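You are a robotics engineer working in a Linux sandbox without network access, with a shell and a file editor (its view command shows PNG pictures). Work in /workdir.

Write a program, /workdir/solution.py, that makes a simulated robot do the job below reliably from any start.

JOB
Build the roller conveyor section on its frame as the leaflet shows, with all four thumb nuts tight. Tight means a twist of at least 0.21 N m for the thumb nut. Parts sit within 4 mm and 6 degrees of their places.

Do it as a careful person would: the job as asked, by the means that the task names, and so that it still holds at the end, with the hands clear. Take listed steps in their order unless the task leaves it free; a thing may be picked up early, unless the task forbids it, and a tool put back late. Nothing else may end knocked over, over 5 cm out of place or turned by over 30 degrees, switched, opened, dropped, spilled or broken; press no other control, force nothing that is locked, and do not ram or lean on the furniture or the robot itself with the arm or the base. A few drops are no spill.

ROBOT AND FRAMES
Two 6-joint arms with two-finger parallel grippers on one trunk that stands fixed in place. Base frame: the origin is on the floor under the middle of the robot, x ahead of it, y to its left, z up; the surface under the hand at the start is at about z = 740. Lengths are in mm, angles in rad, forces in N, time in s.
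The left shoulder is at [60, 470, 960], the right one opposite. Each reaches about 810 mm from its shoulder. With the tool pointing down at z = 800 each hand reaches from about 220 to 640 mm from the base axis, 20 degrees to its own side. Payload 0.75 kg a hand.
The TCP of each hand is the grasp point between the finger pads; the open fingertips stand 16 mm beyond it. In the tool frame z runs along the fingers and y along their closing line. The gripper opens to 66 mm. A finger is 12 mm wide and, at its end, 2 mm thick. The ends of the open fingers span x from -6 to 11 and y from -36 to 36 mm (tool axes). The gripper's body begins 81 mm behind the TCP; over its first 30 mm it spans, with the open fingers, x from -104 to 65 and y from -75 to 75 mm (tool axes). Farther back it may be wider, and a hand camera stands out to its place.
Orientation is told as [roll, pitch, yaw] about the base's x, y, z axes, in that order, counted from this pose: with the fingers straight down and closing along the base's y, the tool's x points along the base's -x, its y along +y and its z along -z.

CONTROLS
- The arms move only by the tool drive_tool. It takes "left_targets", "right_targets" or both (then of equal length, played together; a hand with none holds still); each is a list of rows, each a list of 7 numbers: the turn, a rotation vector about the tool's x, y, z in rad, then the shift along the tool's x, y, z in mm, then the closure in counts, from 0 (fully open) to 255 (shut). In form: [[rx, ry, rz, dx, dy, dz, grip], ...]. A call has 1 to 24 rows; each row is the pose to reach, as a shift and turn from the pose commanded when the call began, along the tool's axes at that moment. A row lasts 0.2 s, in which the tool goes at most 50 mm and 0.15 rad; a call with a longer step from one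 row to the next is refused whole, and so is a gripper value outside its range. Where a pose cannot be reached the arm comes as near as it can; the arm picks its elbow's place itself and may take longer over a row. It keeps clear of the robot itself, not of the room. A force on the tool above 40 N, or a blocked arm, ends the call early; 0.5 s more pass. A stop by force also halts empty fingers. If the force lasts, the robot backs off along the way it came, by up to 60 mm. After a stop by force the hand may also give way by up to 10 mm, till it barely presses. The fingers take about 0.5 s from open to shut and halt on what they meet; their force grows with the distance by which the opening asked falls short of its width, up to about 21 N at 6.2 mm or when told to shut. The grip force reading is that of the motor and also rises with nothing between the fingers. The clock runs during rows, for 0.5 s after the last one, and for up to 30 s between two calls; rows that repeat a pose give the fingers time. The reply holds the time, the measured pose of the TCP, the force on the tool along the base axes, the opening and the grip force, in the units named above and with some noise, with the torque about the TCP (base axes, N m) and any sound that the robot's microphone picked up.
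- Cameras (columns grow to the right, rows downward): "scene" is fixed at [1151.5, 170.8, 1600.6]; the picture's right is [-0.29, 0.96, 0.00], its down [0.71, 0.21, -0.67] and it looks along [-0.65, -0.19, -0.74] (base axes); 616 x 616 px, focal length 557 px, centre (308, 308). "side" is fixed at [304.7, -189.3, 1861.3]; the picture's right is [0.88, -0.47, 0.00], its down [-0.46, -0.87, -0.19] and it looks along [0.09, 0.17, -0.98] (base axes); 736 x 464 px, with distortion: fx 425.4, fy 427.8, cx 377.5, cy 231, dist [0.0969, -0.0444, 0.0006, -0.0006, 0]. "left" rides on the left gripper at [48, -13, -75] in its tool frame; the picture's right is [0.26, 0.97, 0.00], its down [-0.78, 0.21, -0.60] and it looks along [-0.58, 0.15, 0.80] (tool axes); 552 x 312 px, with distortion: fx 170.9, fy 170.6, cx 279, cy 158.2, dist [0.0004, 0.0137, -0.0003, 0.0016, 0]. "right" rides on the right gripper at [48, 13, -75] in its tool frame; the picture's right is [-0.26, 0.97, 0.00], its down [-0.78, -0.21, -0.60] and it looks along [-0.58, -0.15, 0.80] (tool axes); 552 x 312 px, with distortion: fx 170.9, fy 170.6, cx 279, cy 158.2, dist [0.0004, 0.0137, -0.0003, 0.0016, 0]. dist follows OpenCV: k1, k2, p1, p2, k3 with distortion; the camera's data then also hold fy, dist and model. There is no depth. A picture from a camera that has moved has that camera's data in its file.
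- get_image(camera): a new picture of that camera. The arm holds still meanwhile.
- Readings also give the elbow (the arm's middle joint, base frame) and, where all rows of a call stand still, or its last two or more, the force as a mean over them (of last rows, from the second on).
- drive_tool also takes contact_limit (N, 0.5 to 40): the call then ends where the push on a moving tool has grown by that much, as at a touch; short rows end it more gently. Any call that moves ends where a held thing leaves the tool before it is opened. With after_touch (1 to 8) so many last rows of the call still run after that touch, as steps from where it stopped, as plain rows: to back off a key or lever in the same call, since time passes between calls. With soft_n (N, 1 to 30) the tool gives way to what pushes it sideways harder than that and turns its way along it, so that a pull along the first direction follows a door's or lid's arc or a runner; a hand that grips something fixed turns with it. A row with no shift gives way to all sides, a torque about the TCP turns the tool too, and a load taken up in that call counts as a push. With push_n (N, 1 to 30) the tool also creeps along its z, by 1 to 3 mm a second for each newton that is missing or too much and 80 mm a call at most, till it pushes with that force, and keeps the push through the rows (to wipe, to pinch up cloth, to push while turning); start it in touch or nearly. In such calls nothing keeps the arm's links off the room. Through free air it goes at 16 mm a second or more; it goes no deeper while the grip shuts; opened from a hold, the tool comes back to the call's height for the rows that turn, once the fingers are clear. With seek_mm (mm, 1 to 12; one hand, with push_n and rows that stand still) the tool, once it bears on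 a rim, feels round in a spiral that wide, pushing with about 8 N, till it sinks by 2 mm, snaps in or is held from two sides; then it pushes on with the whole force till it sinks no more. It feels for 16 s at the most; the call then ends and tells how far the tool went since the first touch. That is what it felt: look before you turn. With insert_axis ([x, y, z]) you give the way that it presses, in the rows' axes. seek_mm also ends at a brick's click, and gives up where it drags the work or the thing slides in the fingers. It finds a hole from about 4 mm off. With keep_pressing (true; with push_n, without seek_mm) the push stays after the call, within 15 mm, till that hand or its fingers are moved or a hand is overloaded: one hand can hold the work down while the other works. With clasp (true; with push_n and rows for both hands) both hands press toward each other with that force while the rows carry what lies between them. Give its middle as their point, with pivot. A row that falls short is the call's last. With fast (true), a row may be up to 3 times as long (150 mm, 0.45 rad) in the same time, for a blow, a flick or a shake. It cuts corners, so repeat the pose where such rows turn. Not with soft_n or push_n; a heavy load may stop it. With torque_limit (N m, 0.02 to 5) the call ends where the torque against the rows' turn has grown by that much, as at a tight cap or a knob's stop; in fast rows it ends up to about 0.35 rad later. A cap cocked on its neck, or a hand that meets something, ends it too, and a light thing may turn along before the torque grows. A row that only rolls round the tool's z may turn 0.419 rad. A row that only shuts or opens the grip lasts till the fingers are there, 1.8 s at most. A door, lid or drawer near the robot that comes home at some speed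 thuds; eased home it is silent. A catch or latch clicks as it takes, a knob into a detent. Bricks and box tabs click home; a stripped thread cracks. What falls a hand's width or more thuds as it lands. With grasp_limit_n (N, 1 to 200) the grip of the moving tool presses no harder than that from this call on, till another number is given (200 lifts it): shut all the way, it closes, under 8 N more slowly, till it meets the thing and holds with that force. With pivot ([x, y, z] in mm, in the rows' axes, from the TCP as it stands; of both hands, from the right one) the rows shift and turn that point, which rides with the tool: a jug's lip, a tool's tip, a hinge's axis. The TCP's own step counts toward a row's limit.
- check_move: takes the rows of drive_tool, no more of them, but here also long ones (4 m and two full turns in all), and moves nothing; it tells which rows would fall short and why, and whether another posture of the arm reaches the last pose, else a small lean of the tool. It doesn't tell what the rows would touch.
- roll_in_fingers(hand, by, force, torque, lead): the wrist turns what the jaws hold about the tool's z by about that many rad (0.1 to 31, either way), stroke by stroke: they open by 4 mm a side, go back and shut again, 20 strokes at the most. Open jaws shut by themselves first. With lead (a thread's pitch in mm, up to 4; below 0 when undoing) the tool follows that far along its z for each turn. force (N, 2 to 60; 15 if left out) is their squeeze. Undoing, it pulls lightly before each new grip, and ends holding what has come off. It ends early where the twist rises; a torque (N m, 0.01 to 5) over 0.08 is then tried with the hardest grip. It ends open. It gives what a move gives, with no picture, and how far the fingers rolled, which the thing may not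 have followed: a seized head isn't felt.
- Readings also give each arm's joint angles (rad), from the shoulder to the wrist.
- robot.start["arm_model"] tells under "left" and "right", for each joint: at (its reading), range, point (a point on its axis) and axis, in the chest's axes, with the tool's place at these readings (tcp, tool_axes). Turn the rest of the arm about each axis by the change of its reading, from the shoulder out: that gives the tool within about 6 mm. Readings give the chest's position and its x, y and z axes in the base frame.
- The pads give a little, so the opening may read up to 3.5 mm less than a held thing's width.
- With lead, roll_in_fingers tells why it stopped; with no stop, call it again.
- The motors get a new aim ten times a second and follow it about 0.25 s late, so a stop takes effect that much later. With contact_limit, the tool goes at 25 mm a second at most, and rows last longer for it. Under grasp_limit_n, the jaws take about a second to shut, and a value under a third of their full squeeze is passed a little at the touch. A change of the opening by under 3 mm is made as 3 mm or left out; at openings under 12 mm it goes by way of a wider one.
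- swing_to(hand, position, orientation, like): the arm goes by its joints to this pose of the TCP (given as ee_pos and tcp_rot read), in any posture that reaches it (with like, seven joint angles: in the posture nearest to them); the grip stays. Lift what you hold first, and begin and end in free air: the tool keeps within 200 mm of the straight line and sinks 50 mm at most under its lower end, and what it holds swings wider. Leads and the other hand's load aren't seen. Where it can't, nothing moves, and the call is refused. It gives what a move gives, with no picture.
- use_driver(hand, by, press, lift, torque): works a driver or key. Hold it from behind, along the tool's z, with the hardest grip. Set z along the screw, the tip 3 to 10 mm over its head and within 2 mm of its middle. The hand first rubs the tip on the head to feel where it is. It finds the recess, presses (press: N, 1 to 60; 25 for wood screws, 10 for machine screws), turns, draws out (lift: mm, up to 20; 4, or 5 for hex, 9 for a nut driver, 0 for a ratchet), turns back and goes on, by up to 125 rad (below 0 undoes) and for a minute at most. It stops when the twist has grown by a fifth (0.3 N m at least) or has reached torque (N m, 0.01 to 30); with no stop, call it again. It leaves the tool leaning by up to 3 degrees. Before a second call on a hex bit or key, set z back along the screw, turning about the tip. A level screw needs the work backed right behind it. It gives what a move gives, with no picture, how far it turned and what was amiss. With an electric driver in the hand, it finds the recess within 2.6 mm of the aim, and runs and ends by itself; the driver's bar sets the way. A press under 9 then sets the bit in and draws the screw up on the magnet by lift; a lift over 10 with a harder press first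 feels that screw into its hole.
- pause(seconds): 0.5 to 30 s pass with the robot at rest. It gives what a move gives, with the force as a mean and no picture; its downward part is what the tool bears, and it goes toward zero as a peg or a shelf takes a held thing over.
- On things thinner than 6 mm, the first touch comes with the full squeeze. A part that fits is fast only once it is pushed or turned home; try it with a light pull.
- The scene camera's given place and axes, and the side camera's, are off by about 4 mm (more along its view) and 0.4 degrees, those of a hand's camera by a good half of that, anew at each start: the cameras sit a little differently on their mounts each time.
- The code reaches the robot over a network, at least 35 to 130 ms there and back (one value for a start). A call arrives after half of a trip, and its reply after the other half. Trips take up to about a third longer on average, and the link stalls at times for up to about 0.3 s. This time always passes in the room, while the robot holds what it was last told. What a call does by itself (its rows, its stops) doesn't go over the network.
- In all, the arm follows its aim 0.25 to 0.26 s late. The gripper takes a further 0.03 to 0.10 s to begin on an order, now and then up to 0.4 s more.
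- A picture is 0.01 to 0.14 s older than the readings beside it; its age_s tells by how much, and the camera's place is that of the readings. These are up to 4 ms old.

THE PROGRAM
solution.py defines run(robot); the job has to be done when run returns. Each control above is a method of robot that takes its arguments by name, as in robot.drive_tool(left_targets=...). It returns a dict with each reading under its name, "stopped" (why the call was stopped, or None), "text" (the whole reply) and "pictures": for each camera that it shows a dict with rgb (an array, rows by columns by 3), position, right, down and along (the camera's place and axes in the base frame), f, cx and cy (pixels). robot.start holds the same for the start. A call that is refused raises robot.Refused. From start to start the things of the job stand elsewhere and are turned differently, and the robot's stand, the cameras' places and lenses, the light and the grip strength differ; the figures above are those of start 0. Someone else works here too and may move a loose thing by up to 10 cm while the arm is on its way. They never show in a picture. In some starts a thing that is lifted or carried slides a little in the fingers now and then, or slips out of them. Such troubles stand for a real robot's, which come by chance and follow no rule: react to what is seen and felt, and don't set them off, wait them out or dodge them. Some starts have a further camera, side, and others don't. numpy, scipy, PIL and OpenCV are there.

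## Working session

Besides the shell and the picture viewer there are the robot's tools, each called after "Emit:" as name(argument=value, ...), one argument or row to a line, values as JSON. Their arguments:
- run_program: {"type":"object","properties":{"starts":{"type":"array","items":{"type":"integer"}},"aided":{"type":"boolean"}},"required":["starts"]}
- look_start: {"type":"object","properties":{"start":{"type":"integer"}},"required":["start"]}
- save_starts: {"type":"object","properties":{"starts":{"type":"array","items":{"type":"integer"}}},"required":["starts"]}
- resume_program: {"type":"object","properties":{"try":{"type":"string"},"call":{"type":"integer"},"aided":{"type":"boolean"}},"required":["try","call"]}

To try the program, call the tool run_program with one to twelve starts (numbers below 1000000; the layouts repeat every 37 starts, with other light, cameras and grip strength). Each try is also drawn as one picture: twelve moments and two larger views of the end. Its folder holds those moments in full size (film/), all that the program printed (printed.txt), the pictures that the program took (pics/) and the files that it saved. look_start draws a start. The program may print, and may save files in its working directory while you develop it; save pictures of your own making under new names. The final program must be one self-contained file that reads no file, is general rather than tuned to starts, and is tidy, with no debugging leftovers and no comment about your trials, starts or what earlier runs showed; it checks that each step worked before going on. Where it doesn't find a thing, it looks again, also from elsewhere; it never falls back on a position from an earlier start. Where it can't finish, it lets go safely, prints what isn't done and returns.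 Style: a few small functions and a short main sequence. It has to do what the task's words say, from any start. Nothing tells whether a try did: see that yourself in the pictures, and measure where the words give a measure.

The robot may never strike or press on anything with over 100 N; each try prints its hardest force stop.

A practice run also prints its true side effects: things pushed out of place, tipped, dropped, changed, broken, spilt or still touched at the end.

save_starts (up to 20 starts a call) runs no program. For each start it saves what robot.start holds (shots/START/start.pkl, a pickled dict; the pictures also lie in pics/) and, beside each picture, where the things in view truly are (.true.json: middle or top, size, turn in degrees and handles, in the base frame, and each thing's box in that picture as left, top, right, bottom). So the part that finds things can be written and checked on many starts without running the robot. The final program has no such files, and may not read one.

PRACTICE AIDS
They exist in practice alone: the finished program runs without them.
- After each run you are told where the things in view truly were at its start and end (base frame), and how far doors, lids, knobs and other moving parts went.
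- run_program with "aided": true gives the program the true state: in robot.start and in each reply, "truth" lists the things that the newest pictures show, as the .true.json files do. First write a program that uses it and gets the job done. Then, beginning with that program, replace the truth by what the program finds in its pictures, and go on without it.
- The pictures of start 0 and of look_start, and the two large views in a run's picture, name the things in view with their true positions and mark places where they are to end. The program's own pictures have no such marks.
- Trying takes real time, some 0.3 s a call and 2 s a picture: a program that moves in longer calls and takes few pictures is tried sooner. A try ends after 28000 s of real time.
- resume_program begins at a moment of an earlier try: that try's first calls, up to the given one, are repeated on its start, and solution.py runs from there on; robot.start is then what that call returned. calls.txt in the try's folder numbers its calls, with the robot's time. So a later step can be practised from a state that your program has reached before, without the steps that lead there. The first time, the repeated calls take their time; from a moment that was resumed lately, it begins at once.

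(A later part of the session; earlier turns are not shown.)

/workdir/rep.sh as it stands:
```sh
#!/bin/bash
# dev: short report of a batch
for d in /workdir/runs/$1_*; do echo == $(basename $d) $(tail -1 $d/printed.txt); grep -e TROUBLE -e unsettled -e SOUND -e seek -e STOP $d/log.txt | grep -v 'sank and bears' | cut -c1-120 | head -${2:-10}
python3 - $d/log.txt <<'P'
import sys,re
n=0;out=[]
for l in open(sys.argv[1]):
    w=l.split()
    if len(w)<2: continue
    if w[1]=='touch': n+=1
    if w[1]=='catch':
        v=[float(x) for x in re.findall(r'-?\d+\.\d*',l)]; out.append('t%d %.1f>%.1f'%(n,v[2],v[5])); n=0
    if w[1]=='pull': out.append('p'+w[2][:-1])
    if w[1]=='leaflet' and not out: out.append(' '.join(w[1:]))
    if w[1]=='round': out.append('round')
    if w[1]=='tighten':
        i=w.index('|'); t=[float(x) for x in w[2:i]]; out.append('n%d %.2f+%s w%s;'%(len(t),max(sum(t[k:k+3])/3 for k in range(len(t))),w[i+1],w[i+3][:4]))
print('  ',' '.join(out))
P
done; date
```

Emit:
run_program(
  starts=[103,68,74,78,86,89,87,71,69,70,72,73],
  aided=true,
)

```text
start 103: the program ran to its end; ended at 1640 s after 930 calls; force stops 2, the hardest at 40 N; side effects: none; picture: runs/051_start103/film.png
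truly, at the start (base frame, mm): steel roller middle [293.0, 395.0, 761.0], turned 0.0 degrees; steel roller middle [401.0, 395.0, 761.0], turned 180.0 degrees; steel roller middle [449.0, 395.0, 761.0], turned 0.0 degrees; brake roller middle [345.0, 395.0, 761.0], turned 0.0 degrees; steel roller middle [553.0, 395.0, 761.0], turned 0.0 degrees; brake roller middle [501.0, 395.0, 761.0], turned 0.0 degrees; end stop middle [470.0, -265.0, 789.0], turned -90.0 degrees; guide bar middle [429.0, -111.0, 748.0], turned -2.0 degrees; guide bar middle [555.0, -182.0, 748.0], turned -174.0 degrees; thumb nut middle [239.0, 127.0, 748.0], turned -167.0 degrees; thumb nut middle [241.0, 278.0, 748.0], turned -145.0 degrees; thumb nut middle [232.0, 208.0, 748.0], turned 70.0 degrees; thumb nut middle [296.0, 119.0, 748.0], turned 18.0 degrees; conveyor frame middle [450.0, 100.0, 777.0], turned -90.0 degrees; conveyor leaflet middle [735.0, 93.0, 873.0], turned -101.0 degrees
truly, at the end (base frame, mm): steel roller middle [449.0, 232.0, 780.0], turned 89.0 degrees; steel roller middle [446.0, 132.0, 780.0], turned -91.0 degrees; steel roller middle [446.0, 33.0, 780.0], turned -91.0 degrees; brake roller middle [444.0, 82.0, 780.0], turned 89.0 degrees; steel roller middle [448.0, 182.0, 780.0], turned 89.0 degrees; brake roller middle [445.0, -18.0, 780.0], turned 89.0 degrees; end stop middle [444.0, -54.0, 791.0], turned -91.0 degrees; guide bar middle [535.0, 97.0, 796.0], turned 89.0 degrees; guide bar middle [356.0, 100.0, 796.0], turned -91.0 degrees; thumb nut middle [532.0, -14.0, 812.0], turned 43.0 degrees; thumb nut middle [358.0, 209.0, 812.0], turned -55.0 degrees; thumb nut middle [536.0, 206.0, 812.0], turned -54.0 degrees; thumb nut middle [354.0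, -11.0, 812.0], turned 79.0 degrees
calls 930 cpu 62

start 68: the program ran to its end; ended at 1493 s after 841 calls; force stops 0; side effects: none; picture: runs/051_start68/film.png
truly, at the start (base frame, mm): steel roller middle [343.0, 395.0, 761.0], turned 0.0 degrees; steel roller middle [451.0, 395.0, 761.0], turned 180.0 degrees; steel roller middle [499.0, 395.0, 761.0], turned 0.0 degrees; brake roller middle [395.0, 395.0, 761.0], turned 0.0 degrees; steel roller middle [603.0, 395.0, 761.0], turned 0.0 degrees; brake roller middle [551.0, 395.0, 761.0], turned 0.0 degrees; end stop middle [520.0, -265.0, 789.0], turned -90.0 degrees; guide bar middle [418.0, -136.0, 748.0], turned 177.0 degrees; guide bar middle [420.0, -201.0, 748.0], turned -3.0 degrees; thumb nut middle [310.0, 153.0, 748.0], turned 135.0 degrees; thumb nut middle [638.0, 63.0, 748.0], turned -89.0 degrees; thumb nut middle [359.0, -7.0, 748.0], turned -49.0 degrees; thumb nut middle [292.0, -79.0, 748.0], turned 164.0 degrees; conveyor frame middle [500.0, 100.0, 777.0], turned -90.0 degrees
truly, at the end (base frame, mm): steel roller middle [496.0, 233.0, 780.0], turned 89.0 degrees; steel roller middle [493.0, 133.0, 780.0], turned -91.0 degrees; steel roller middle [493.0, 33.0, 780.0], turned 89.0 degrees; brake roller middle [491.0, 83.0, 780.0], turned 89.0 degrees; steel roller middle [494.0, 183.0, 780.0], turned 89.0 degrees; brake roller middle [490.0, -17.0, 780.0], turned 89.0 degrees; end stop middle [490.0, -53.0, 791.0], turned -91.0 degrees; guide bar middle [581.0, 97.0, 796.0], turned -91.0 degrees; guide bar middle [403.0, 100.0, 796.0], turned -91.0 degrees; thumb nut middle [405.0, 210.0, 812.0], turned -113.0 degrees; thumb nut middle [583.0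, 207.0, 812.0], turned -48.0 degrees; thumb nut middle [579.0, -13.0, 812.0], turned 116.0 degrees; thumb nut middle [401.0, -10.0, 812.0], turned -59.0 degrees
calls 841 cpu 56

start 74: the program ran to its end; ended at 1578 s after 943 calls; force stops 0; side effects: none; picture: runs/051_start74/film.png
truly, at the start (base frame, mm): steel roller middle [343.0, 345.0, 761.0], turned 0.0 degrees; steel roller middle [451.0, 345.0, 761.0], turned 180.0 degrees; steel roller middle [499.0, 345.0, 761.0], turned 0.0 degrees; brake roller middle [395.0, 345.0, 761.0], turned 0.0 degrees; steel roller middle [603.0, 345.0, 761.0], turned 0.0 degrees; brake roller middle [551.0, 345.0, 761.0], turned 0.0 degrees; end stop middle [520.0, -315.0, 789.0], turned -90.0 degrees; guide bar middle [720.0, -232.0, 748.0], turned 3.0 degrees; guide bar middle [557.0, -414.0, 748.0], turned -177.0 degrees; thumb nut middle [339.0, 141.0, 748.0], turned 167.0 degrees; thumb nut middle [344.0, -85.0, 748.0], turned 42.0 degrees; thumb nut middle [286.0, 61.0, 748.0], turned 13.0 degrees; thumb nut middle [343.0, 204.0, 748.0], turned -88.0 degrees; conveyor frame middle [500.0, 50.0, 777.0], turned -90.0 degrees
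truly, at the end (base frame, mm): steel roller middle [492.0, 83.0, 780.0], turned 90.0 degrees; steel roller middle [493.0, 133.0, 780.0], turned -91.0 degrees; steel roller middle [492.0, -17.0, 780.0], turned 89.0 degrees; brake roller middle [491.0, -67.0, 780.0], turned 89.0 degrees; steel roller middle [495.0, 183.0, 780.0], turned 90.0 degrees; brake roller middle [492.0, 33.0, 780.0], turned 89.0 degrees; end stop middle [491.0, -103.0, 791.0], turned -91.0 degrees; guide bar middle [582.0, 48.0, 796.0], turned 89.0 degrees; guide bar middle [404.0, 50.0, 796.0], turned 89.0 degrees; thumb nut middle [582.0, 157.0, 812.0], turned -51.0 degrees; thumb nut middle [402.0, -61.0, 812.0], turned -163.0 degrees; thumb nut middle [580.0, -63.0, 812.0], turned 139.0 degrees; thumb nut middle [404.0, 159.0, 812.0], turned -38.0 degrees
calls 943 cpu 57

start 78: the program ran to its end; ended at 1683 s after 1003 calls; force stops 0; side effects: none; picture: runs/051_start78/film.png
truly, at the start (base frame, mm): steel roller middle [443.0, 245.0, 761.0], turned 0.0 degrees; steel roller middle [551.0, 245.0, 761.0], turned 180.0 degrees; steel roller middle [599.0, 245.0, 761.0], turned 0.0 degrees; brake roller middle [495.0, 245.0, 761.0], turned 0.0 degrees; steel roller middle [703.0, 245.0, 761.0], turned 0.0 degrees; brake roller middle [651.0, 245.0, 761.0], turned 0.0 degrees; end stop middle [620.0, -415.0, 789.0], turned -90.0 degrees; guide bar middle [590.0, -257.0, 748.0], turned 1.0 degrees; guide bar middle [638.0, -369.0, 748.0], turned -3.0 degrees; thumb nut middle [429.0, -57.0, 748.0], turned 66.0 degrees; thumb nut middle [412.0, 32.0, 748.0], turned 92.0 degrees; thumb nut middle [394.0, 102.0, 748.0], turned 81.0 degrees; thumb nut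 middle [407.0, -186.0, 748.0], turned -11.0 degrees; conveyor frame middle [600.0, -50.0, 777.0], turned -90.0 degrees
truly, at the end (base frame, mm): steel roller middle [592.0, -11.0, 780.0], turned 91.0 degrees; steel roller middle [590.0, 39.0, 780.0], turned -89.0 degrees; steel roller middle [592.0, -111.0, 780.0], turned -90.0 degrees; brake roller middle [591.0, -61.0, 780.0], turned 91.0 degrees; steel roller middle [591.0, 89.0, 780.0], turned 91.0 degrees; brake roller middle [592.0, -160.0, 780.0], turned -90.0 degrees; end stop middle [594.0, -197.0, 791.0], turned -90.0 degrees; guide bar middle [503.0, -46.0, 796.0], turned -89.0 degrees; guide bar middle [682.0, -45.0, 796.0], turned 90.0 degrees; thumb nut middle [682.0, -155.0, 812.0], turned -171.0 degrees; thumb nut middle [680.0, 65.0, 812.0], turned -117.0 degrees; thumb nut middle [502.0, 63.0, 812.0], turned -146.0 degrees; thumb nut middle [504.0, -157.0, 812.0], turned 138.0 degrees
Setback: the arms were stopped: stopped in row 9 (right hand): the held thing left the tool; the commanded pose is now the measured one
calls 1003 cpu 81

start 86: the program ran to its end; ended at 1497 s after 854 calls; force stops 0; side effects: none; picture: runs/051_start86/film.png
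truly, at the start (base frame, mm): steel roller middle [343.0, 345.0, 761.0], turned 0.0 degrees; steel roller middle [451.0, 345.0, 761.0], turned 180.0 degrees; steel roller middle [499.0, 345.0, 761.0], turned 0.0 degrees; brake roller middle [395.0, 345.0, 761.0], turned 0.0 degrees; steel roller middle [603.0, 345.0, 761.0], turned 0.0 degrees; brake roller middle [551.0, 345.0, 761.0], turned 0.0 degrees; end stop middle [520.0, -315.0, 789.0], turned -90.0 degrees; guide bar middle [421.0, -179.0, 748.0], turned 10.0 degrees; guide bar middle [477.0, -275.0, 748.0], turned 179.0 degrees; thumb nut middle [361.0, 94.0, 748.0], turned 112.0 degrees; thumb nut middle [298.0, 107.0, 748.0], turned -121.0 degrees; thumb nut middle [343.0, 28.0, 748.0], turned -88.0 degrees; thumb nut middle [417.0, -334.0, 748.0], turned 72.0 degrees; conveyor frame middle [500.0, 50.0, 777.0], turned -90.0 degrees; conveyor leaflet middle [746.0, -65.0, 873.0], turned -89.0 degrees
truly, at the end (base frame, mm): steel roller middle [495.0, 80.0, 780.0], turned 89.0 degrees; steel roller middle [497.0, 131.0, 780.0], turned -91.0 degrees; steel roller middle [492.0, -20.0, 780.0], turned 89.0 degrees; brake roller middle [491.0, -70.0, 780.0], turned 89.0 degrees; steel roller middle [497.0, 180.0, 780.0], turned 89.0 degrees; brake roller middle [494.0, 31.0, 780.0], turned 89.0 degrees; end stop middle [492.0, -106.0, 791.0], turned -91.0 degrees; guide bar middle [405.0, 48.0, 796.0], turned -91.0 degrees; guide bar middle [582.0, 45.0, 796.0], turned 89.0 degrees; thumb nut middle [584.0, 155.0, 812.0], turned -127.0 degrees; thumb nut middle [406.0, 157.0, 812.0], turned 6.0 degrees; thumb nut middle [581.0, -65.0, 812.0], turned 26.0 degrees; thumb nut middle [403.0, -63.0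, 812.0], turned -95.0 degrees
calls 854 cpu 55

start 89: the program ran to its end; ended at 1544 s after 865 calls; force stops 0; side effects: none; picture: runs/051_start89/film.png
truly, at the start (base frame, mm): steel roller middle [393.0, 395.0, 761.0], turned 0.0 degrees; steel roller middle [501.0, 395.0, 761.0], turned 180.0 degrees; steel roller middle [549.0, 395.0, 761.0], turned 0.0 degrees; brake roller middle [445.0, 395.0, 761.0], turned 0.0 degrees; steel roller middle [653.0, 395.0, 761.0], turned 0.0 degrees; brake roller middle [601.0, 395.0, 761.0], turned 0.0 degrees; end stop middle [570.0, -265.0, 789.0], turned -90.0 degrees; guide bar middle [522.0, -125.0, 748.0], turned -1.0 degrees; guide bar middle [490.0, -198.0, 748.0], turned 3.0 degrees; thumb nut middle [375.0, 251.0, 748.0], turned -30.0 degrees; thumb nut middle [354.0, 45.0, 748.0], turned -94.0 degrees; thumb nut middle [379.0, 130.0, 748.0], turned 93.0 degrees; thumb nut middle [361.0, -24.0, 748.0], turned -106.0 degrees; conveyor frame middle [550.0, 100.0, 777.0], turned -90.0 degrees
truly, at the end (base frame, mm): steel roller middle [544.0, 134.0, 780.0], turned 90.0 degrees; steel roller middle [544.0, 184.0, 780.0], turned -91.0 degrees; steel roller middle [543.0, 34.0, 780.0], turned 90.0 degrees; brake roller middle [543.0, -17.0, 780.0], turned 89.0 degrees; steel roller middle [547.0, 234.0, 780.0], turned -91.0 degrees; brake roller middle [544.0, 83.0, 780.0], turned 89.0 degrees; end stop middle [543.0, -53.0, 791.0], turned -91.0 degrees; guide bar middle [455.0, 101.0, 796.0], turned 89.0 degrees; guide bar middle [634.0, 98.0, 796.0], turned 89.0 degrees; thumb nut middle [456.0, 210.0, 812.0], turned 99.0 degrees; thumb nut middle [631.0, -12.0,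 812.0], turned 83.0 degrees; thumb nut middle [634.0, 208.0, 812.0], turned -123.0 degrees; thumb nut middle [453.0, -10.0, 812.0], turned 38.0 degrees
Setback: the right arm was stopped: stopped in row 6 (right hand): the held thing left the tool; the commanded pose is now the measured one
calls 865 cpu 64

start 87: the program ran to its end; ended at 1486 s after 926 calls; force stops 0; side effects: none; picture: runs/051_start87/film.png
truly, at the start (base frame, mm): steel roller middle [443.0, 345.0, 761.0], turned 0.0 degrees; steel roller middle [551.0, 345.0, 761.0], turned 180.0 degrees; steel roller middle [599.0, 345.0, 761.0], turned 0.0 degrees; brake roller middle [495.0, 345.0, 761.0], turned 0.0 degrees; steel roller middle [703.0, 345.0, 761.0], turned 0.0 degrees; brake roller middle [651.0, 345.0, 761.0], turned 0.0 degrees; end stop middle [620.0, -315.0, 789.0], turned -90.0 degrees; guide bar middle [614.0, -166.0, 748.0], turned 0.0 degrees; guide bar middle [731.0, -242.0, 748.0], turned -5.0 degrees; thumb nut middle [396.0, -185.0, 748.0], turned -95.0 degrees; thumb nut middle [393.0, -33.0, 748.0], turned 177.0 degrees; thumb nut middle [428.0, 207.0, 748.0], turned 99.0 degrees; thumb nut middle [445.0, 41.0, 748.0], turned 26.0 degrees; conveyor frame middle [600.0, 50.0, 777.0], turned -90.0 degrees
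truly, at the end (base frame, mm): steel roller middle [595.0, 83.0, 780.0], turned 89.0 degrees; steel roller middle [596.0, 133.0, 780.0], turned -91.0 degrees; steel roller middle [593.0, -16.0, 780.0], turned -91.0 degrees; brake roller middle [592.0, -67.0, 780.0], turned 89.0 degrees; steel roller middle [596.0, 183.0, 780.0], turned -91.0 degrees; brake roller middle [592.0, 34.0, 780.0], turned -91.0 degrees; end stop middle [591.0, -104.0, 791.0], turned -91.0 degrees; guide bar middle [505.0, 50.0, 796.0], turned 89.0 degrees; guide bar middle [681.0, 46.0, 796.0], turned 89.0 degrees; thumb nut middle [502.0, -61.0, 812.0], turned 59.0 degrees; thumb nut middle [680.0, -63.0, 812.0], turned -61.0 degrees; thumb nut middle [505.0, 159.0, 812.0], turned -134.0 degrees; thumb nut middle [683.0, 157.0, 812.0], turned 125.0 degrees
calls 926 cpu 56

start 71: the program ran to its end; ended at 1474 s after 884 calls; force stops 0; side effects: none; picture: runs/051_start71/film.png
truly, at the start (base frame, mm): steel roller middle [343.0, 295.0, 761.0], turned 0.0 degrees; steel roller middle [451.0, 295.0, 761.0], turned 180.0 degrees; steel roller middle [499.0, 295.0, 761.0], turned 0.0 degrees; brake roller middle [395.0, 295.0, 761.0], turned 0.0 degrees; steel roller middle [603.0, 295.0, 761.0], turned 0.0 degrees; brake roller middle [551.0, 295.0, 761.0], turned 0.0 degrees; end stop middle [520.0, -365.0, 789.0], turned -90.0 degrees; guide bar middle [487.0, -228.0, 748.0], turned 0.0 degrees; guide bar middle [504.0, -307.0, 748.0], turned -9.0 degrees; thumb nut middle [342.0, -58.0, 748.0], turned 9.0 degrees; thumb nut middle [335.0, -111.0, 748.0], turned -178.0 degrees; thumb nut middle [357.0, 56.0, 748.0], turned 46.0 degrees; thumb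 nut middle [642.0, -94.0, 748.0], turned -94.0 degrees; conveyor frame middle [500.0, 0.0, 777.0], turned -90.0 degrees
truly, at the end (base frame, mm): steel roller middle [489.0, 34.0, 780.0], turned 90.0 degrees; steel roller middle [490.0, 84.0, 780.0], turned -90.0 degrees; steel roller middle [489.0, -65.0, 780.0], turned -90.0 degrees; brake roller middle [487.0, -115.0, 780.0], turned -90.0 degrees; steel roller middle [491.0, 134.0, 780.0], turned 90.0 degrees; brake roller middle [490.0, -16.0, 780.0], turned 90.0 degrees; end stop middle [490.0, -152.0, 791.0], turned -90.0 degrees; guide bar middle [401.0, 1.0, 796.0], turned -90.0 degrees; guide bar middle [579.0, -1.0, 796.0], turned -90.0 degrees; thumb nut middle [579.0, 109.0, 812.0], turned 115.0 degrees; thumb nut middle [578.0, -111.0, 812.0], turned -24.0 degrees; thumb nut middle [401.0, 110.0, 812.0], turned 133.0 degrees; thumb nut middle [400.0, -110.0, 812.0], turned 138.0 degrees
calls 884 cpu 56

start 69: the program ran to its end; ended at 1551 s after 883 calls; force stops 0; side effects: none; picture: runs/051_start69/film.png
truly, at the start (base frame, mm): steel roller middle [393.0, 295.0, 761.0], turned 0.0 degrees; steel roller middle [501.0, 295.0, 761.0], turned 180.0 degrees; steel roller middle [549.0, 295.0, 761.0], turned 0.0 degrees; brake roller middle [445.0, 295.0, 761.0], turned 0.0 degrees; steel roller middle [653.0, 295.0, 761.0], turned 0.0 degrees; brake roller middle [601.0, 295.0, 761.0], turned 0.0 degrees; end stop middle [570.0, -365.0, 789.0], turned -90.0 degrees; guide bar middle [497.0, -241.0, 748.0], turned -4.0 degrees; guide bar middle [524.0, -468.0, 748.0], turned -174.0 degrees; thumb nut middle [383.0, 21.0, 748.0], turned -82.0 degrees;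 thumb nut middle [312.0, -144.0, 748.0], turned 133.0 degrees; thumb nut middle [364.0, 149.0, 748.0], turned -28.0 degrees; thumb nut middle [411.0, -312.0, 748.0], turned 180.0 degrees; conveyor frame middle [550.0, 0.0, 777.0], turned -90.0 degrees
truly, at the end (base frame, mm): steel roller middle [543.0, 34.0, 780.0], turned 90.0 degrees; steel roller middle [544.0, 85.0, 780.0], turned -90.0 degrees; steel roller middle [543.0, -66.0, 780.0], turned 90.0 degrees; brake roller middle [540.0, -114.0, 780.0], turned -90.0 degrees; steel roller middle [542.0, 135.0, 780.0], turned -90.0 degrees; brake roller middle [543.0, -16.0, 780.0], turned 90.0 degrees; end stop middle [543.0, -152.0, 791.0], turned -90.0 degrees; guide bar middle [453.0, 1.0, 796.0], turned -90.0 degrees; guide bar middle [631.0, 0.0, 796.0], turned 90.0 degrees; thumb nut middle [632.0, 110.0, 812.0], turned 83.0 degrees; thumb nut middle [631.0, -110.0, 812.0], turned -113.0 degrees; thumb nut middle [454.0, 110.0, 812.0], turned 91.0 degrees; thumb nut middle [453.0, -110.0, 812.0], turned 86.0 degrees
Setback: the right arm was stopped: stopped in row 8 (right hand): the held thing left the tool; the commanded pose is now the measured one
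calls 883 cpu 72

start 70: the program ran to its end; ended at 1667 s after 978 calls; force stops 0; side effects: none; picture: runs/051_start70/film.png
truly, at the start (base frame, mm): steel roller middle [393.0, 295.0, 761.0], turned 0.0 degrees; steel roller middle [501.0, 295.0, 761.0], turned 180.0 degrees; steel roller middle [549.0, 295.0, 761.0], turned 0.0 degrees; brake roller middle [445.0, 295.0, 761.0], turned 0.0 degrees; steel roller middle [653.0, 295.0, 761.0], turned 0.0 degrees; brake roller middle [601.0, 295.0, 761.0], turned 0.0 degrees; end stop middle [570.0, -365.0, 789.0], turned -90.0 degrees; guide bar middle [581.0, -473.0, 748.0], turned -178.0 degrees; guide bar middle [497.0, -269.0, 748.0], turned 162.0 degrees; thumb nut middle [350.0, 27.0, 748.0], turned -162.0 degrees; thumb nut middle [404.0, -64.0, 748.0], turned -136.0 degrees; thumb nut middle [337.0, 209.0, 748.0], turned -92.0 degrees; thumb nut middle [345.0, -79.0, 748.0], turned 59.0 degrees; conveyor frame middle [550.0, 0.0, 777.0], turned -90.0 degrees
truly, at the end (base frame, mm): steel roller middle [539.0, 36.0, 780.0], turned 90.0 degrees; steel roller middle [542.0, 86.0, 780.0], turned -90.0 degrees; steel roller middle [541.0, -63.0, 780.0], turned -90.0 degrees; brake roller middle [539.0, -113.0, 780.0], turned -90.0 degrees; steel roller middle [542.0, 137.0, 780.0], turned -90.0 degrees; brake roller middle [539.0, -14.0, 780.0], turned 90.0 degrees; end stop middle [540.0, -150.0, 791.0], turned -90.0 degrees; guide bar middle [629.0, 1.0, 796.0], turned 90.0 degrees; guide bar middle [452.0, 2.0, 796.0], turned 90.0 degrees; thumb nut middle [630.0, 111.0, 812.0], turned -52.0 degrees; thumb nut middle [629.0, -109.0, 812.0], turned 17.0 degrees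; thumb nut middle [452.0, 112.0, 812.0], turned 34.0 degrees; thumb nut middle [451.0, -108.0, 812.0], turned -156.0 degrees
Setback: the thumb nut has been moved
Setback: the thumb nut has slid too far in the fingers
calls 978 cpu 75

start 72: the program ran to its end; ended at 1634 s after 967 calls; force stops 0; side effects: none; picture: runs/051_start72/film.png
truly, at the start (base frame, mm): steel roller middle [393.0, 345.0, 761.0], turned 0.0 degrees; steel roller middle [501.0, 345.0, 761.0], turned 180.0 degrees; steel roller middle [549.0, 345.0, 761.0], turned 0.0 degrees; brake roller middle [445.0, 345.0, 761.0], turned 0.0 degrees; steel roller middle [653.0, 345.0, 761.0], turned 0.0 degrees; brake roller middle [601.0, 345.0, 761.0], turned 0.0 degrees; end stop middle [570.0, -315.0, 789.0], turned -90.0 degrees; guide bar middle [593.0, -388.0, 748.0], turned 4.0 degrees; guide bar middle [617.0, -221.0, 748.0], turned -21.0 degrees; thumb nut middle [324.0, -20.0, 748.0], turned -124.0 degrees; thumb nut middle [411.0, 93.0, 748.0], turned -105.0 degrees; thumb nut middle [347.0, 88.0, 748.0], turned 39.0 degrees; thumb nut middle [360.0, -181.0, 748.0], turned -148.0 degrees; conveyor frame middle [550.0, 50.0, 777.0], turned -90.0 degrees
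truly, at the end (base frame, mm): steel roller middle [544.0, 82.0, 780.0], turned 89.0 degrees; steel roller middle [545.0, 132.0, 780.0], turned -91.0 degrees; steel roller middle [541.0, -18.0, 780.0], turned 89.0 degrees; brake roller middle [543.0, -68.0, 780.0], turned 89.0 degrees; steel roller middle [545.0, 182.0, 780.0], turned -91.0 degrees; brake roller middle [541.0, 32.0, 780.0], turned 89.0 degrees; end stop middle [539.0, -105.0, 791.0], turned -91.0 degrees; guide bar middle [631.0, 46.0, 796.0], turned -91.0 degrees; guide bar middle [454.0, 49.0, 796.0], turned 89.0 degrees; thumb nut middle [630.0, -64.0, 812.0], turned -14.0 degrees; thumb nut middle [633.0, 156.0, 812.0], turned 55.0 degrees; thumb nut middle [455.0, 158.0, 812.0], turned 179.0 degrees; thumb nut middle [452.0, -61.0, 812.0], turned 25.0 degrees
Setback: the thumb nut has been moved
calls 967 cpu 69

start 73: the program ran to its end; ended at 1640 s after 969 calls; force stops 0; side effects: none; picture: runs/051_start73/film.png
truly, at the start (base frame, mm): steel roller middle [393.0, 245.0, 761.0], turned 0.0 degrees; steel roller middle [501.0, 245.0, 761.0], turned 180.0 degrees; steel roller middle [549.0, 245.0, 761.0], turned 0.0 degrees; brake roller middle [445.0, 245.0, 761.0], turned 0.0 degrees; steel roller middle [653.0, 245.0, 761.0], turned 0.0 degrees; brake roller middle [601.0, 245.0, 761.0], turned 0.0 degrees; end stop middle [570.0, -415.0, 789.0], turned -90.0 degrees; guide bar middle [540.0, -276.0, 748.0], turned 0.0 degrees; guide bar middle [533.0, -347.0, 748.0], turned 2.0 degrees; thumb nut middle [346.0, 58.0, 748.0], turned -3.0 degrees; thumb nut middle [336.0, -138.0, 748.0], turned -76.0 degrees; thumb nut middle [403.0, 15.0,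 748.0], turned 46.0 degrees; thumb nut middle [396.0, -193.0, 748.0], turned 99.0 degrees; conveyor frame middle [550.0, -50.0, 777.0], turned -90.0 degrees
truly, at the end (base frame, mm): steel roller middle [542.0, -13.0, 780.0], turned 90.0 degrees; steel roller middle [542.0, 37.0, 780.0], turned -90.0 degrees; steel roller middle [543.0, -113.0, 780.0], turned -90.0 degrees; brake roller middle [542.0, -163.0, 780.0], turned 90.0 degrees; steel roller middle [543.0, 86.0, 780.0], turned -90.0 degrees; brake roller middle [542.0, -64.0, 780.0], turned 90.0 degrees; end stop middle [544.0, -200.0, 791.0], turned -90.0 degrees; guide bar middle [454.0, -48.0, 796.0], turned -90.0 degrees; guide bar middle [632.0, -47.0, 796.0], turned -90.0 degrees; thumb nut middle [453.0, 61.0, 812.0], turned 105.0 degrees; thumb nut middle [632.0, -157.0, 812.0], turned 53.0 degrees; thumb nut middle [630.0, 63.0, 812.0], turned 171.0 degrees; thumb nut middle [454.0, -159.0, 812.0], turned -120.0 degrees
Setback: the arms were stopped: stopped in row 9 (right hand): the held thing left the tool; the commanded pose is now the measured one
calls 969 cpu 76
```

```bash
cd /workdir; ./rep.sh 051 6; grep -h -e drag runs/051_*/log.txt
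```

```text
== 051_start103 calls 930 cpu 62
323 STOP drive_tool stopped in row 2 (left hand): the force on the tool passed its limit at 40 N (the readings
323 seek [-0.1  0.   3. ]
345 STOP drive_tool stopped in row 2 (left hand): the force on the tool passed its limit at 40 N (the readings
345 seek [1.5 0.7 2.3]
457 seek [ 3.7  0.1 14.8]
473 seek [-1.2 -0.8 -1. ]
   leaflet [736.4 98. ] -11.05 200.00 round round t3 6.5>4.7 p6.9 n14 0.33+0.05 w28.3; t4 6.2>4.6 p7.3 n13 0.35+0.03 w28.3; t3 6.1>5.0 p6.8 n12 0.34+0.00 w28.2; t3 6.4>4.3 p6.5 n17 0.29+0.03 w27.9;
== 051_start68 calls 841 cpu 56
   leaflet [791.4 37.5] 0.50 250.00 t3 6.1>4.8 p7.6 n13 0.37+0.01 w28.0; t3 6.3>4.9 p7.7 n12 0.38+0.04 w28.6; t3 6.0>4.7 p6.5 n12 0.37+0.04 w28.0; t3 6.2>5.0 p7.7 n14 0.32+0.05 w28.1;
== 051_start69 calls 883 cpu 72
231 seek [ 0.3  0.3 -0.4]
350 STOP drive_tool stopped in row 8 (right hand): the held thing left the tool; the commanded pose is now the
350 TROUBLE the right arm was stopped: stopped in row 8 (right hand): the held thing left the tool; the commanded pose i
   leaflet [871.3 -29.1] 0.06 310.00 t4 6.2>4.7 p6.8 n13 0.33+0.03 w28.1; t3 6.1>4.7 p7.9 n13 0.36+0.05 w28.1; t3 6.1>4.9 p7.6 n12 0.41+0.03 w28.2; t3 6.3>4.7 p7.3 n12 0.37+0.01 w28.1;
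== 051_start70 calls 978 cpu 75
585 TROUBLE the thumb nut has been moved
813 TROUBLE the thumb nut has slid too far in the fingers
   leaflet [811.6 75.3] -7.00 300.00 t3 6.2>4.8 p6.8 n12 0.35+0.00 w28.0; t3 6.1>5.2 p6.4 n11 0.37+0.00 w28.4; t3 6.3>5.1 p6.8 n12 0.34+-0.02 w28.0; t5 6.6>5.2 p7.4 n15 0.28+0.02 w28.0;
== 051_start71 calls 884 cpu 56
   leaflet [788.9 41.2] -2.71 250.00 t3 6.3>4.4 p6.1 n12 0.36+0.07 w28.1; t3 6.3>5.1 p7.6 n13 0.34+0.01 w28.1; t3 6.2>4.9 p7.7 n16 0.38+0.06 w28.1; t4 6.6>5.3 p6.8 n11 0.36+0.06 w28.3;
== 051_start72 calls 967 cpu 69
89 TROUBLE the thumb nut has been moved
379 seek [ 0.9  0.2 -0.8]
   leaflet [828.8 128.8] -2.25 290.00 t3 5.9>4.7 p6.9 n11 0.39+0.02 w28.1; t3 6.1>4.7 p6.7 n11 0.38+0.06 w28.5; t3 6.2>5.0 p7.2 n12 0.36+0.04 w28.1; t3 6.1>5.0 p6.8 n10 0.34+0.06 w28.1;
== 051_start73 calls 969 cpu 76
381 seek [ 1.1 -0.3 -1.2]
474 STOP drive_tool stopped in row 9 (right hand): the held thing left the tool; the commanded pose is now the
474 TROUBLE the arms were stopped: stopped in row 9 (right hand): the held thing left the tool; the commanded pose is no
   leaflet [835.3 38.9] -6.68 300.00 t6 6.7>4.9 p5.9 n12 0.35+0.04 w28.6; t3 6.5>5.1 p6.2 n16 0.30+0.00 w28.2; t4 6.2>4.6 p5.3 n13 0.36+0.05 w28.6; t3 6.4>4.6 p7.2 n14 0.32+0.04 w28.6;
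== 051_start74 calls 943 cpu 57
483 seek [ 0.  -0.6  0.6]
   leaflet [793.8 149.5] 11.42 250.00 round t3 5.9>5.1 p7.1 n11 0.35+0.01 w28.8; t3 6.6>5.1 p7.2 n11 0.37+0.04 w28.0; t11 8.0>5.7 p6.6 n21 0.34+0.00 w28.8; t3 6.2>4.9 p7.2 n15 0.34+0.06 w28.0;
== 051_start78 calls 1003 cpu 81
506 STOP drive_tool stopped in row 9 (right hand): the held thing left the tool; the commanded pose is now the
506 TROUBLE the arms were stopped: stopped in row 9 (right hand): the held thing left the tool; the commanded pose is no
   leaflet [893.6 3.4] -11.50 350.00 t4 5.6>3.4 p6.2 n16 0.33+0.05 w27.6; t4 6.1>4.7 p3.4 n12 0.33+0.07 w28.6; t4 7.1>4.5 p6.4 n17 0.31+0.05 w27.6; t4 6.2>4.4 p4.9 n17 0.30+0.07 w27.1;
== 051_start86 calls 854 cpu 55
   leaflet [748.9 -62.3] 2.56 250.00 t3 6.5>4.9 p7.0 n11 0.36+0.02 w28.1; t3 6.2>4.8 p7.6 n10 0.36+0.05 w28.7; t3 6.0>5.0 p6.3 n11 0.34+0.02 w28.1; t3 6.4>4.7 p7.4 n11 0.37+0.04 w28.1;
== 051_start87 calls 926 cpu 56
519 seek [-2.9 -0.8 -0.9]
   leaflet [895.4 173.8] 11.70 350.00 round t3 6.1>4.8 p7.8 n10 0.34+0.06 w28.1; t3 6.2>4.5 p7.7 n16 0.36+0.01 w28.1; t6 5.8>4.2 p6.8 n16 0.29+0.07 w28.2; t3 6.0>4.5 p4.3 n16 0.34+0.04 w28.1;
== 051_start89 calls 865 cpu 64
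455 STOP drive_tool stopped in row 6 (right hand): the held thing left the tool; the commanded pose is now the
455 TROUBLE the right arm was stopped: stopped in row 6 (right hand): the held thing left the tool; the commanded pose i
   leaflet [821.9 30.5] 0.13 310.00 t3 6.4>5.2 p6.1 n11 0.37+0.01 w28.2; t3 6.4>5.2 p6.1 n11 0.35+0.02 w27.9; t3 6.8>5.3 p7.2 n11 0.34+0.01 w27.9; t3 6.2>4.8 p7.8 n11 0.38+0.03 w27.9;
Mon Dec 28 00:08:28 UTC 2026
481 drag [ 432.6 -105.2  748.1] [100. -90.] right 3.26 0.00 [-116.5    0.    12. ]
390 drag [ 424.  -131.6  748.2] [100. -60.] right 2.05 0.00 [63.5  0.  12. ]
```

View /workdir/runs/051_start70/film.png

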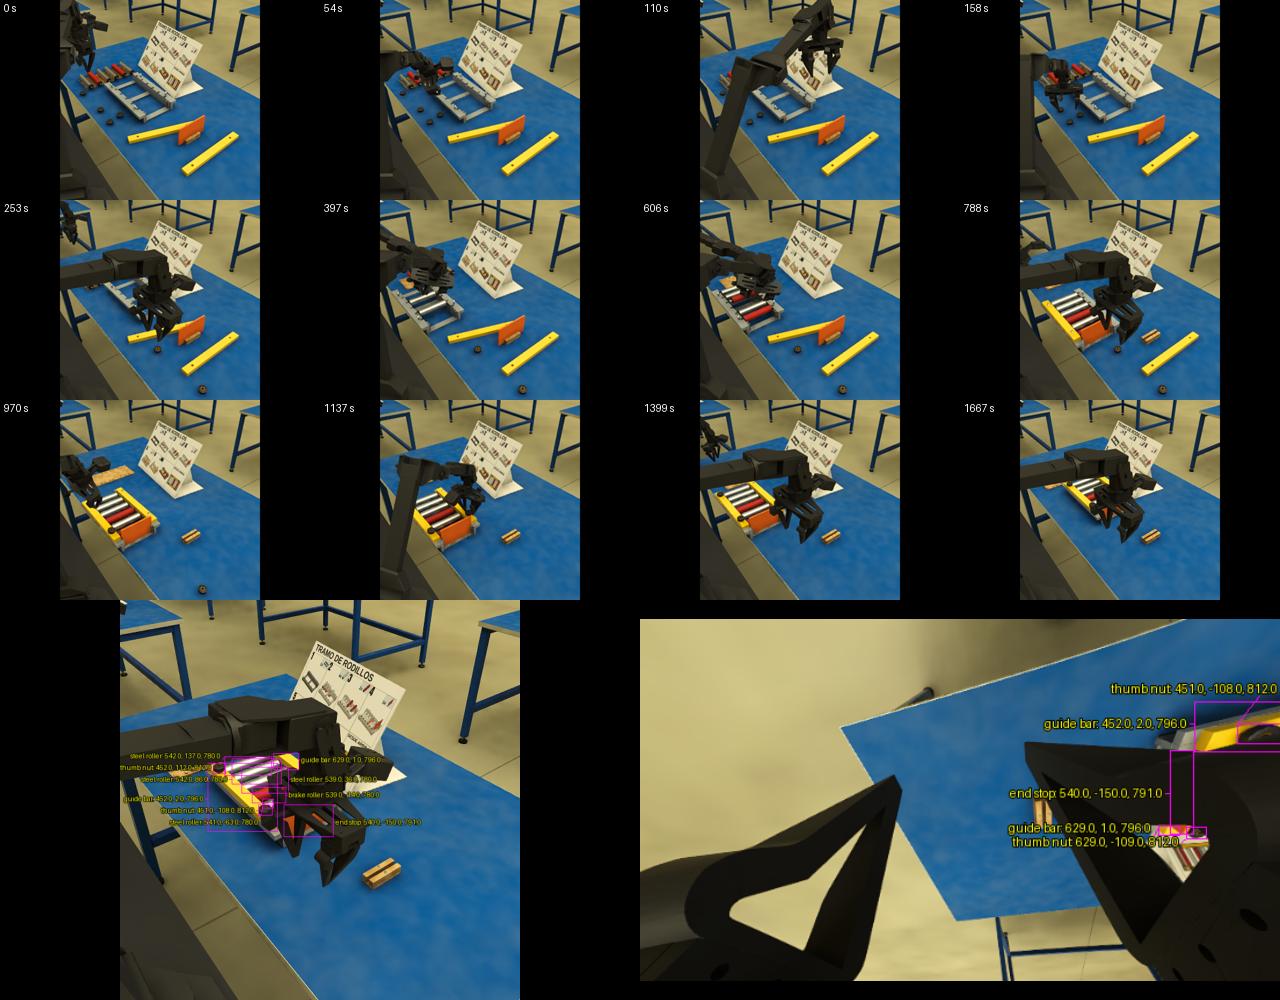

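```bash
cd /workdir; for f in runs/04[0-9]_*/log.txt runs/05*_*/log.txt; do d=$(dirname $f); grep -a 'STOP.*left the tool' $f | while read n rest; do echo "== $(basename $d) $n: $(awk -v n=$n '$1<=n && ($2=="FIT"||$2=="move"||$2=="slide"||$2=="line"||$2=="drag"||$2=="touch"||$2=="pull"){l=$0} END{print l}' $f | cut -c1-60) | $(echo $rest | cut -c17-48)"; grep -a -E "^($((n-1))|$n) " $d/forces.txt 2>/dev/null | cut -c1-44 | tr '\n' '|'; echo; awk -v n=$n '$1>=n && $1<n+12 && $2=="TRUTH"' $f | head -3| cut -c1-70; done; done
```

```text
== 040_start38 361: 351 FIT end stop [   0. -152.] right 1.9 7.00 [ 7.2  0.  37. | stopped in row 7 (right hand): t
360 drive r 3 p [ 621. -319.  825.] F [13.  |361 drive r 8 p [ 618. -318.  872.] F [-14. |
361 TRUTH end stop [ 616. -316.  789.] -90.00 0
== 040_start42 401: 390 FIT guide bar [-89.   0.] right 7.3 0.00 [-8.5  0.  12.  | stopped in row 7 (right hand): t
400 drive r 6 p [ 481. -185.  797.] F [-1. -|401 drive r 7 p [ 480. -186.  918.] F [5. 4.|
401 TRUTH guide bar [ 481. -181.  748.] -14.00 0
== 040_start46 978: 977 touch [-1.   1.1] [0.9 1.3 6.1] | stopped in row 9 (left hand): th
977 drive l 9 p [472.  84. 826.] F [ 2. -1. |978 drive l 9 p [474.  89. 822.] F [ 3. -3. |
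== 045_start44 779: 778 touch [-1.  -0.5] [-0.3 -1.6  6.2] | stopped in row 8 (left hand): th
778 drive l 9 p [289.   8. 826.] F [ 2. -2. |779 drive l 8 p [271.  -6. 825.] F [-1.  0. |
779 TRUTH end stop [ 382. -245.  791.] -90.00 0
779 TRUTH guide bar [294. -93. 796.] -90.00 0
== 045_start44 841: 829 FIT thumb nut [-89. 110.] left 2.1 0.00 [ 0.   0.  11.5] | stopped in row 4 (left hand): th
840 drive l 5 p [283.  21. 858.] F [-1. -2. |841 drive l 4 p [285.  19. 929.] F [ 3. -5. |
841 TRUTH steel roller [370. -43. 780.] 91.00 90
841 TRUTH steel roller [370.   7. 780.] -89.00 90
841 TRUTH steel roller [ 370. -143.  780.] 91.00 90
== 049_start63 391: 379 FIT end stop [   0. -152.] right 0.6 0.00 [ 3.5  0.  38. | stopped in row 6 (right hand): t
390 drive r 3 p [ 522. -365.  826.] F [5. 0.|391 drive r 8 p [ 522. -364.  867.] F [-6. -|
== 049_start63 597: 585 touch [-1.5 -1. ] [-0.6 -1.1  6.9] | stopped in row 8 (right hand): t
596 drive r 3 p [ 302. -206.  833.] F [ 3. -|597 drive r 14 p [ 301. -197.  839.] F [-0. |
== 049_start66 569: 555 line [-0.2 -0.1 34.8] 0.74 | stopped in row 6 (right hand): t
568 drive r 5 p [423. -31. 842.] F [-1. -1. |569 drive r 6 p [422. -41. 856.] F [11. 10. |
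569 TRUTH conveyor leaflet [591. 236. 808.] -102.00 102
== 049_start67 574: 530 line [-0.8 -0.2 34.1] 1.25 | stopped in row 8 (right hand): t
573 drive r 3 p [ 295. -191.  791.] F [-3. -|574 drive l 15 p [292. 122. 789.] F [  7. -1|574 drive r 15 p [ 294. -221.  796.] F [-6. |
574 TRUTH steel roller [385.   2. 780.] 91.00 90
574 TRUTH steel roller [384.  52. 780.] -89.00 90
574 TRUTH steel roller [387. -98. 780.] -89.00 90
== 049_start67 631: 530 line [-0.8 -0.2 34.1] 1.25 | stopped in row 13 (right hand): 
630 drive r 3 p [ 298. -205.  791.] F [-1. -|631 drive l 13 p [288.  81. 789.] F [-2.  1.|631 drive r 13 p [ 295. -258.  797.] F [-2. |
631 TRUTH steel roller [383. -38. 780.] 91.00 90
631 TRUTH steel roller [381.  12. 780.] -89.00 90
631 TRUTH steel roller [ 386. -138.  780.] -89.00 90
== 050_start67 512: 497 FIT guide bar [-89.   0.] right 6.6 0.00 [-8.5  0.  12.  | stopped in row 5 (right hand): t
511 drive r 6 p [ 530. -268.  795.] F [-1.  |512 drive r 7 p [ 530. -268.  875.] F [6. 3.|
512 TRUTH guide bar [ 531. -286.  748.] 6.00 0
== 050_start67 624: 598 line [-0.3  0.4 32.8] 1.38 | stopped in row 10 (right hand): 
623 drive r 3 p [ 294. -189.  793.] F [3. 6.|624 drive l 16 p [289. 117. 788.] F [-3.  2.|624 drive r 16 p [ 296. -230.  798.] F [-2. |
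624 TRUTH steel roller [384.   0. 780.] 91.00 90
624 TRUTH steel roller [384.  50. 780.] -89.00 90
624 TRUTH steel roller [ 386. -100.  780.] -89.00 90
== 051_start69 350: 338 FIT end stop [   0. -152.] right 0.8 0.00 [ 3.5  0.  38. | stopped in row 8 (right hand): t
349 drive r 3 p [ 574. -366.  828.] F [-3. -|350 drive r 8 p [ 574. -366.  880.] F [-4. -|
350 TRUTH end stop [ 566. -366.  789.] -90.00 1
== 051_start73 474: 443 line [-0.6  0.2 33.3] 1.21 | stopped in row 9 (right hand): t
473 drive r 3 p [ 300. -189.  796.] F [ 1. -|474 drive l 15 p [292. 114. 793.] F [ 4. -8.|474 drive r 15 p [ 298. -225.  801.] F [-5. |
474 TRUTH steel roller [385.  -2. 780.] 91.00 90
474 TRUTH steel roller [385.  49. 780.] -90.00 90
474 TRUTH steel roller [ 386. -101.  780.] -90.00 90
== 051_start78 506: 474 line [ 0.2 -0.2 33.4] 1.08 | stopped in row 9 (right hand): t
505 drive r 3 p [ 338. -186.  792.] F [-4. -|506 drive l 16 p [345. 122. 792.] F [-2.  2.|506 drive r 16 p [ 339. -227.  795.] F [ 0. |
506 TRUTH steel roller [432.   1. 780.] 90.00 90
506 TRUTH steel roller [431.  51. 780.] -90.00 90
506 TRUTH steel roller [432. -99. 780.] -90.00 90
== 051_start89 455: 442 FIT guide bar [89.  0.] right 14.4 30.00 [ 5.5  0.  11.5 | stopped in row 6 (right hand): t
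454 drive r 6 p [ 492. -200.  797.] F [-0.  |455 drive r 7 p [ 490. -199.  910.] F [-4. -|
455 TRUTH guide bar [ 481. -206.  748.] 27.00 180
```

```bash
cd /workdir; for x in 051_start73:474 051_start78:506 050_start67:624; do d=runs/${x%:*}; n=${x#*:}; echo == $x; grep -a -E "^($((n-6))|$((n-1))|$n) " $d/forces.txt | cut -c1-130; awk -v n=$n '$1>=n && $1<n+110 && $2=="slide"' $d/log.txt; done; echo; grep -a -h -B0 'slide \[[0-9. ]*-90' runs/051_*/log.txt | head -30; for s in 69 70 72 87; do n=$(grep -a -m1 'slide \[[0-9. ]*-90' runs/051_start$s/log.txt | cut -d' ' -f1); grep -a -E "^$n " runs/051_start$s/forces.txt | cut -c1-130; done
```

```text
== 051_start73:474
468 drive r 2 p [ 301. -198.  820.] F [-4. -4.  4.] M [-0.1  0.2  0.2] w 66.0 q [ 0.67  0.23  2.25  0.7   0.52 -1.48]
473 drive r 3 p [ 300. -189.  796.] F [ 1. -0.  1.] M [-0.1  0.   0. ] w 33.0 q [ 0.7   0.31  2.24  0.78  0.46 -1.54]
474 drive l 15 p [292. 114. 793.] F [ 4. -8. -0.] M [ 0.1 -0.2  0.1] w 33.0 q [ 0.89  0.42  2.03  0.52  0.48 -1.11]
474 drive r 15 p [ 298. -225.  801.] F [-5. -4.  1.] M [ 0.   0.  -0.1] w 0.0 q [ 0.6   0.24  2.33  0.8   0.48 -1.66]
533 slide [385. -90.] [ 0.   0.  -0.5  2.4 -3.2  0. ] (33.00 33.00)
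534 slide [385. -90.] [ 0.   0.  -0.5  2.5 -0.9  0. ] (33.00 33.00)
535 slide [385. -90.] [ 0.   0.  -0.5  2.3 -0.1  0. ] (33.30 33.00)
536 slide [385. -90.] [ 0.   0.  -0.4  1.3 -0.2  0. ] (33.30 33.00)
== 051_start78:506
500 drive r 4 p [ 340. -195.  816.] F [3. 1. 4.] M [-0.1  0.3  0.1] w 66.0 q [ 0.65  0.3   2.13  0.53  0.53 -1.43]
505 drive r 3 p [ 338. -186.  792.] F [-4. -2. -1.] M [-0.  -0.5 -0.2] w 32.9 q [ 0.66  0.38  2.12  0.6   0.48 -1.48]
506 drive l 16 p [345. 122. 792.] F [-2.  2.  2.] M [-0.2 -0.3  0.1] w 33.1 q [ 0.76  0.49  1.89  0.52  0.58 -1.24]
506 drive r 16 p [ 339. -227.  795.] F [ 0.  0. -2.] M [ 0.  0. -0.] w 0.0 q [ 0.56  0.32  2.2   0.62  0.5  -1.6 ]
564 slide [432. -90.] [ 0.   0.  -0.5  0.  -5.2  0. ] (33.10 32.90)
565 slide [432. -90.] [ 0.   0.  -0.4  0.1 -1.7  0. ] (33.10 32.90)
566 slide [432. -90.] [ 0.   0.  -0.3  0.5 -1.1  0. ] (33.10 32.90)
== 050_start67:624
618 drive l 5 p [294. 147. 791.] F [-4.  6.  4.] M [ 0.1  0.2 -0.1] w 66.0 q [ 0.83  0.37  2.13  0.58  0.43 -1.32]
623 drive r 3 p [ 294. -189.  793.] F [3. 6. 0.] M [-0.1 -0.2 -0.1] w 33.0 q [ 0.72  0.31  2.24  0.72  0.44 -1.47]
624 drive l 16 p [289. 117. 788.] F [-3.  2. -1.] M [-0.2 -0.6  0.2] w 33.3 q [ 0.9   0.43  2.02  0.45  0.48 -1.12]
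624 drive r 16 p [ 296. -230.  798.] F [-2. -2. -1.] M [ 0.  -0.2 -0.1] w 0.0 q [ 0.61  0.24  2.34  0.77  0.46 -1.63]
685 slide [385. -90.] [ 0.   0.  -0.7  2.5 -1.5  0. ] (33.00 33.00)
686 slide [385. -90.] [ 0.   0.  -0.6  2.3 -1.2  0. ] (33.30 33.00)
687 slide [385. -90.] [ 0.   0.  -0.6  2.2 -0.8  0. ] (33.30 33.00)
688 slide [385. -90.] [ 0.   0.  -0.6  2.  -0.3  0. ] (33.30 33.00)

457 slide [392. -90.] [ 0.   0.  -0.6  2.3 -2.7  0. ] (33.00 32.80)
458 slide [392. -90.] [ 0.   0.  -0.6  2.2 -1.7  0. ] (33.00 32.80)
459 slide [392. -90.] [ 0.   0.  -0.5  1.9 -0.7  0. ] (33.00 32.80)
460 slide [392. -90.] [ 0.   0.  -0.4  1.9 -0.3  0. ] (33.00 32.80)
--
451 slide [385. -90.] [ 0.   0.  -0.8  1.  -3.9  0. ] (32.80 32.80)
452 slide [385. -90.] [ 0.   0.  -0.5  1.  -0.9  0. ] (33.00 32.80)
453 slide [385. -90.] [ 0.   0.  -0.4  1.  -0.5  0. ] (33.00 32.80)
--
421 slide [385. -90.] [ 0.   0.  -0.3  1.5 -2.1  0. ] (32.80 32.80)
422 slide [385. -90.] [ 0.   0.  -0.4  1.9 -0.8  0. ] (33.00 32.80)
423 slide [385. -90.] [ 0.   0.  -0.4  1.8 -0.6  0. ] (33.00 32.80)
424 slide [385. -90.] [ 0.   0.  -0.3  1.5  0.3  0. ] (33.00 32.80)
--
519 slide [385. -90.] [ 0.   0.  -0.7  2.4 -3.1  0. ] (33.10 32.70)
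520 slide [385. -90.] [ 0.   0.  -0.6  2.8 -2.7  0. ] (32.70 32.70)
521 slide [385. -90.] [ 0.   0.  -0.4  1.9 -0.2  0. ] (33.10 32.70)
522 slide [385. -90.] [ 0.   0.  -0.3  1.5  0.7  0. ] (33.10 32.70)
--
533 slide [385. -90.] [ 0.   0.  -0.5  2.4 -3.2  0. ] (33.00 33.00)
534 slide [385. -90.] [ 0.   0.  -0.5  2.5 -0.9  0. ] (33.00 33.00)
535 slide [385. -90.] [ 0.   0.  -0.5  2.3 -0.1  0. ] (33.30 33.00)
536 slide [385. -90.] [ 0.   0.  -0.4  1.3 -0.2  0. ] (33.30 33.00)
--
564 slide [432. -90.] [ 0.   0.  -0.5  0.  -5.2  0. ] (33.10 32.90)
565 slide [432. -90.] [ 0.   0.  -0.4  0.1 -1.7  0. ] (33.10 32.90)
566 slide [432. -90.] [ 0.   0.  -0.3  0.5 -1.1  0. ] (33.10 32.90)
457 drive l 23 p [290.  74. 792.] F [-11.  11.   3.] M [-0.2 -0.2  0.2] w 33.0 q [ 0.96  0.49  1.88  0.38  0.52 -1.01]
457 drive r 23 p [ 297. -259.  794.] F [ 12.  12. -18.] M [ 0.  -0.2  0. ] w 32.8 q [ 0.52  0.23  2.37  0.74  0.5  -1.71]
451 drive l 23 p [295.  78. 794.] F [-10.  12.   2.] M [-0.2 -0.5  0.4] w 32.8 q [ 0.94  0.48  1.9   0.44  0.5  -0.96]
451 drive r 23 p [ 308. -256.  797.] F [ 11.  13. -16.] M [-0.1 -0.2  0. ] w 32.8 q [ 0.51  0.23  2.38  0.85  0.45 -1.74]
519 drive l 23 p [300.  73. 798.] F [-9. 11.  0.] M [-0.2 -0.4  0.4] w 33.1 q [ 0.94  0.48  1.9   0.49  0.47 -1.02]
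519 drive r 23 p [ 298. -261.  793.] F [  9.  12. -12.] M [ 0.1 -0.3 -0.1] w 32.7 q [ 0.54  0.22  2.4   0.76  0.43 -1.76]
```

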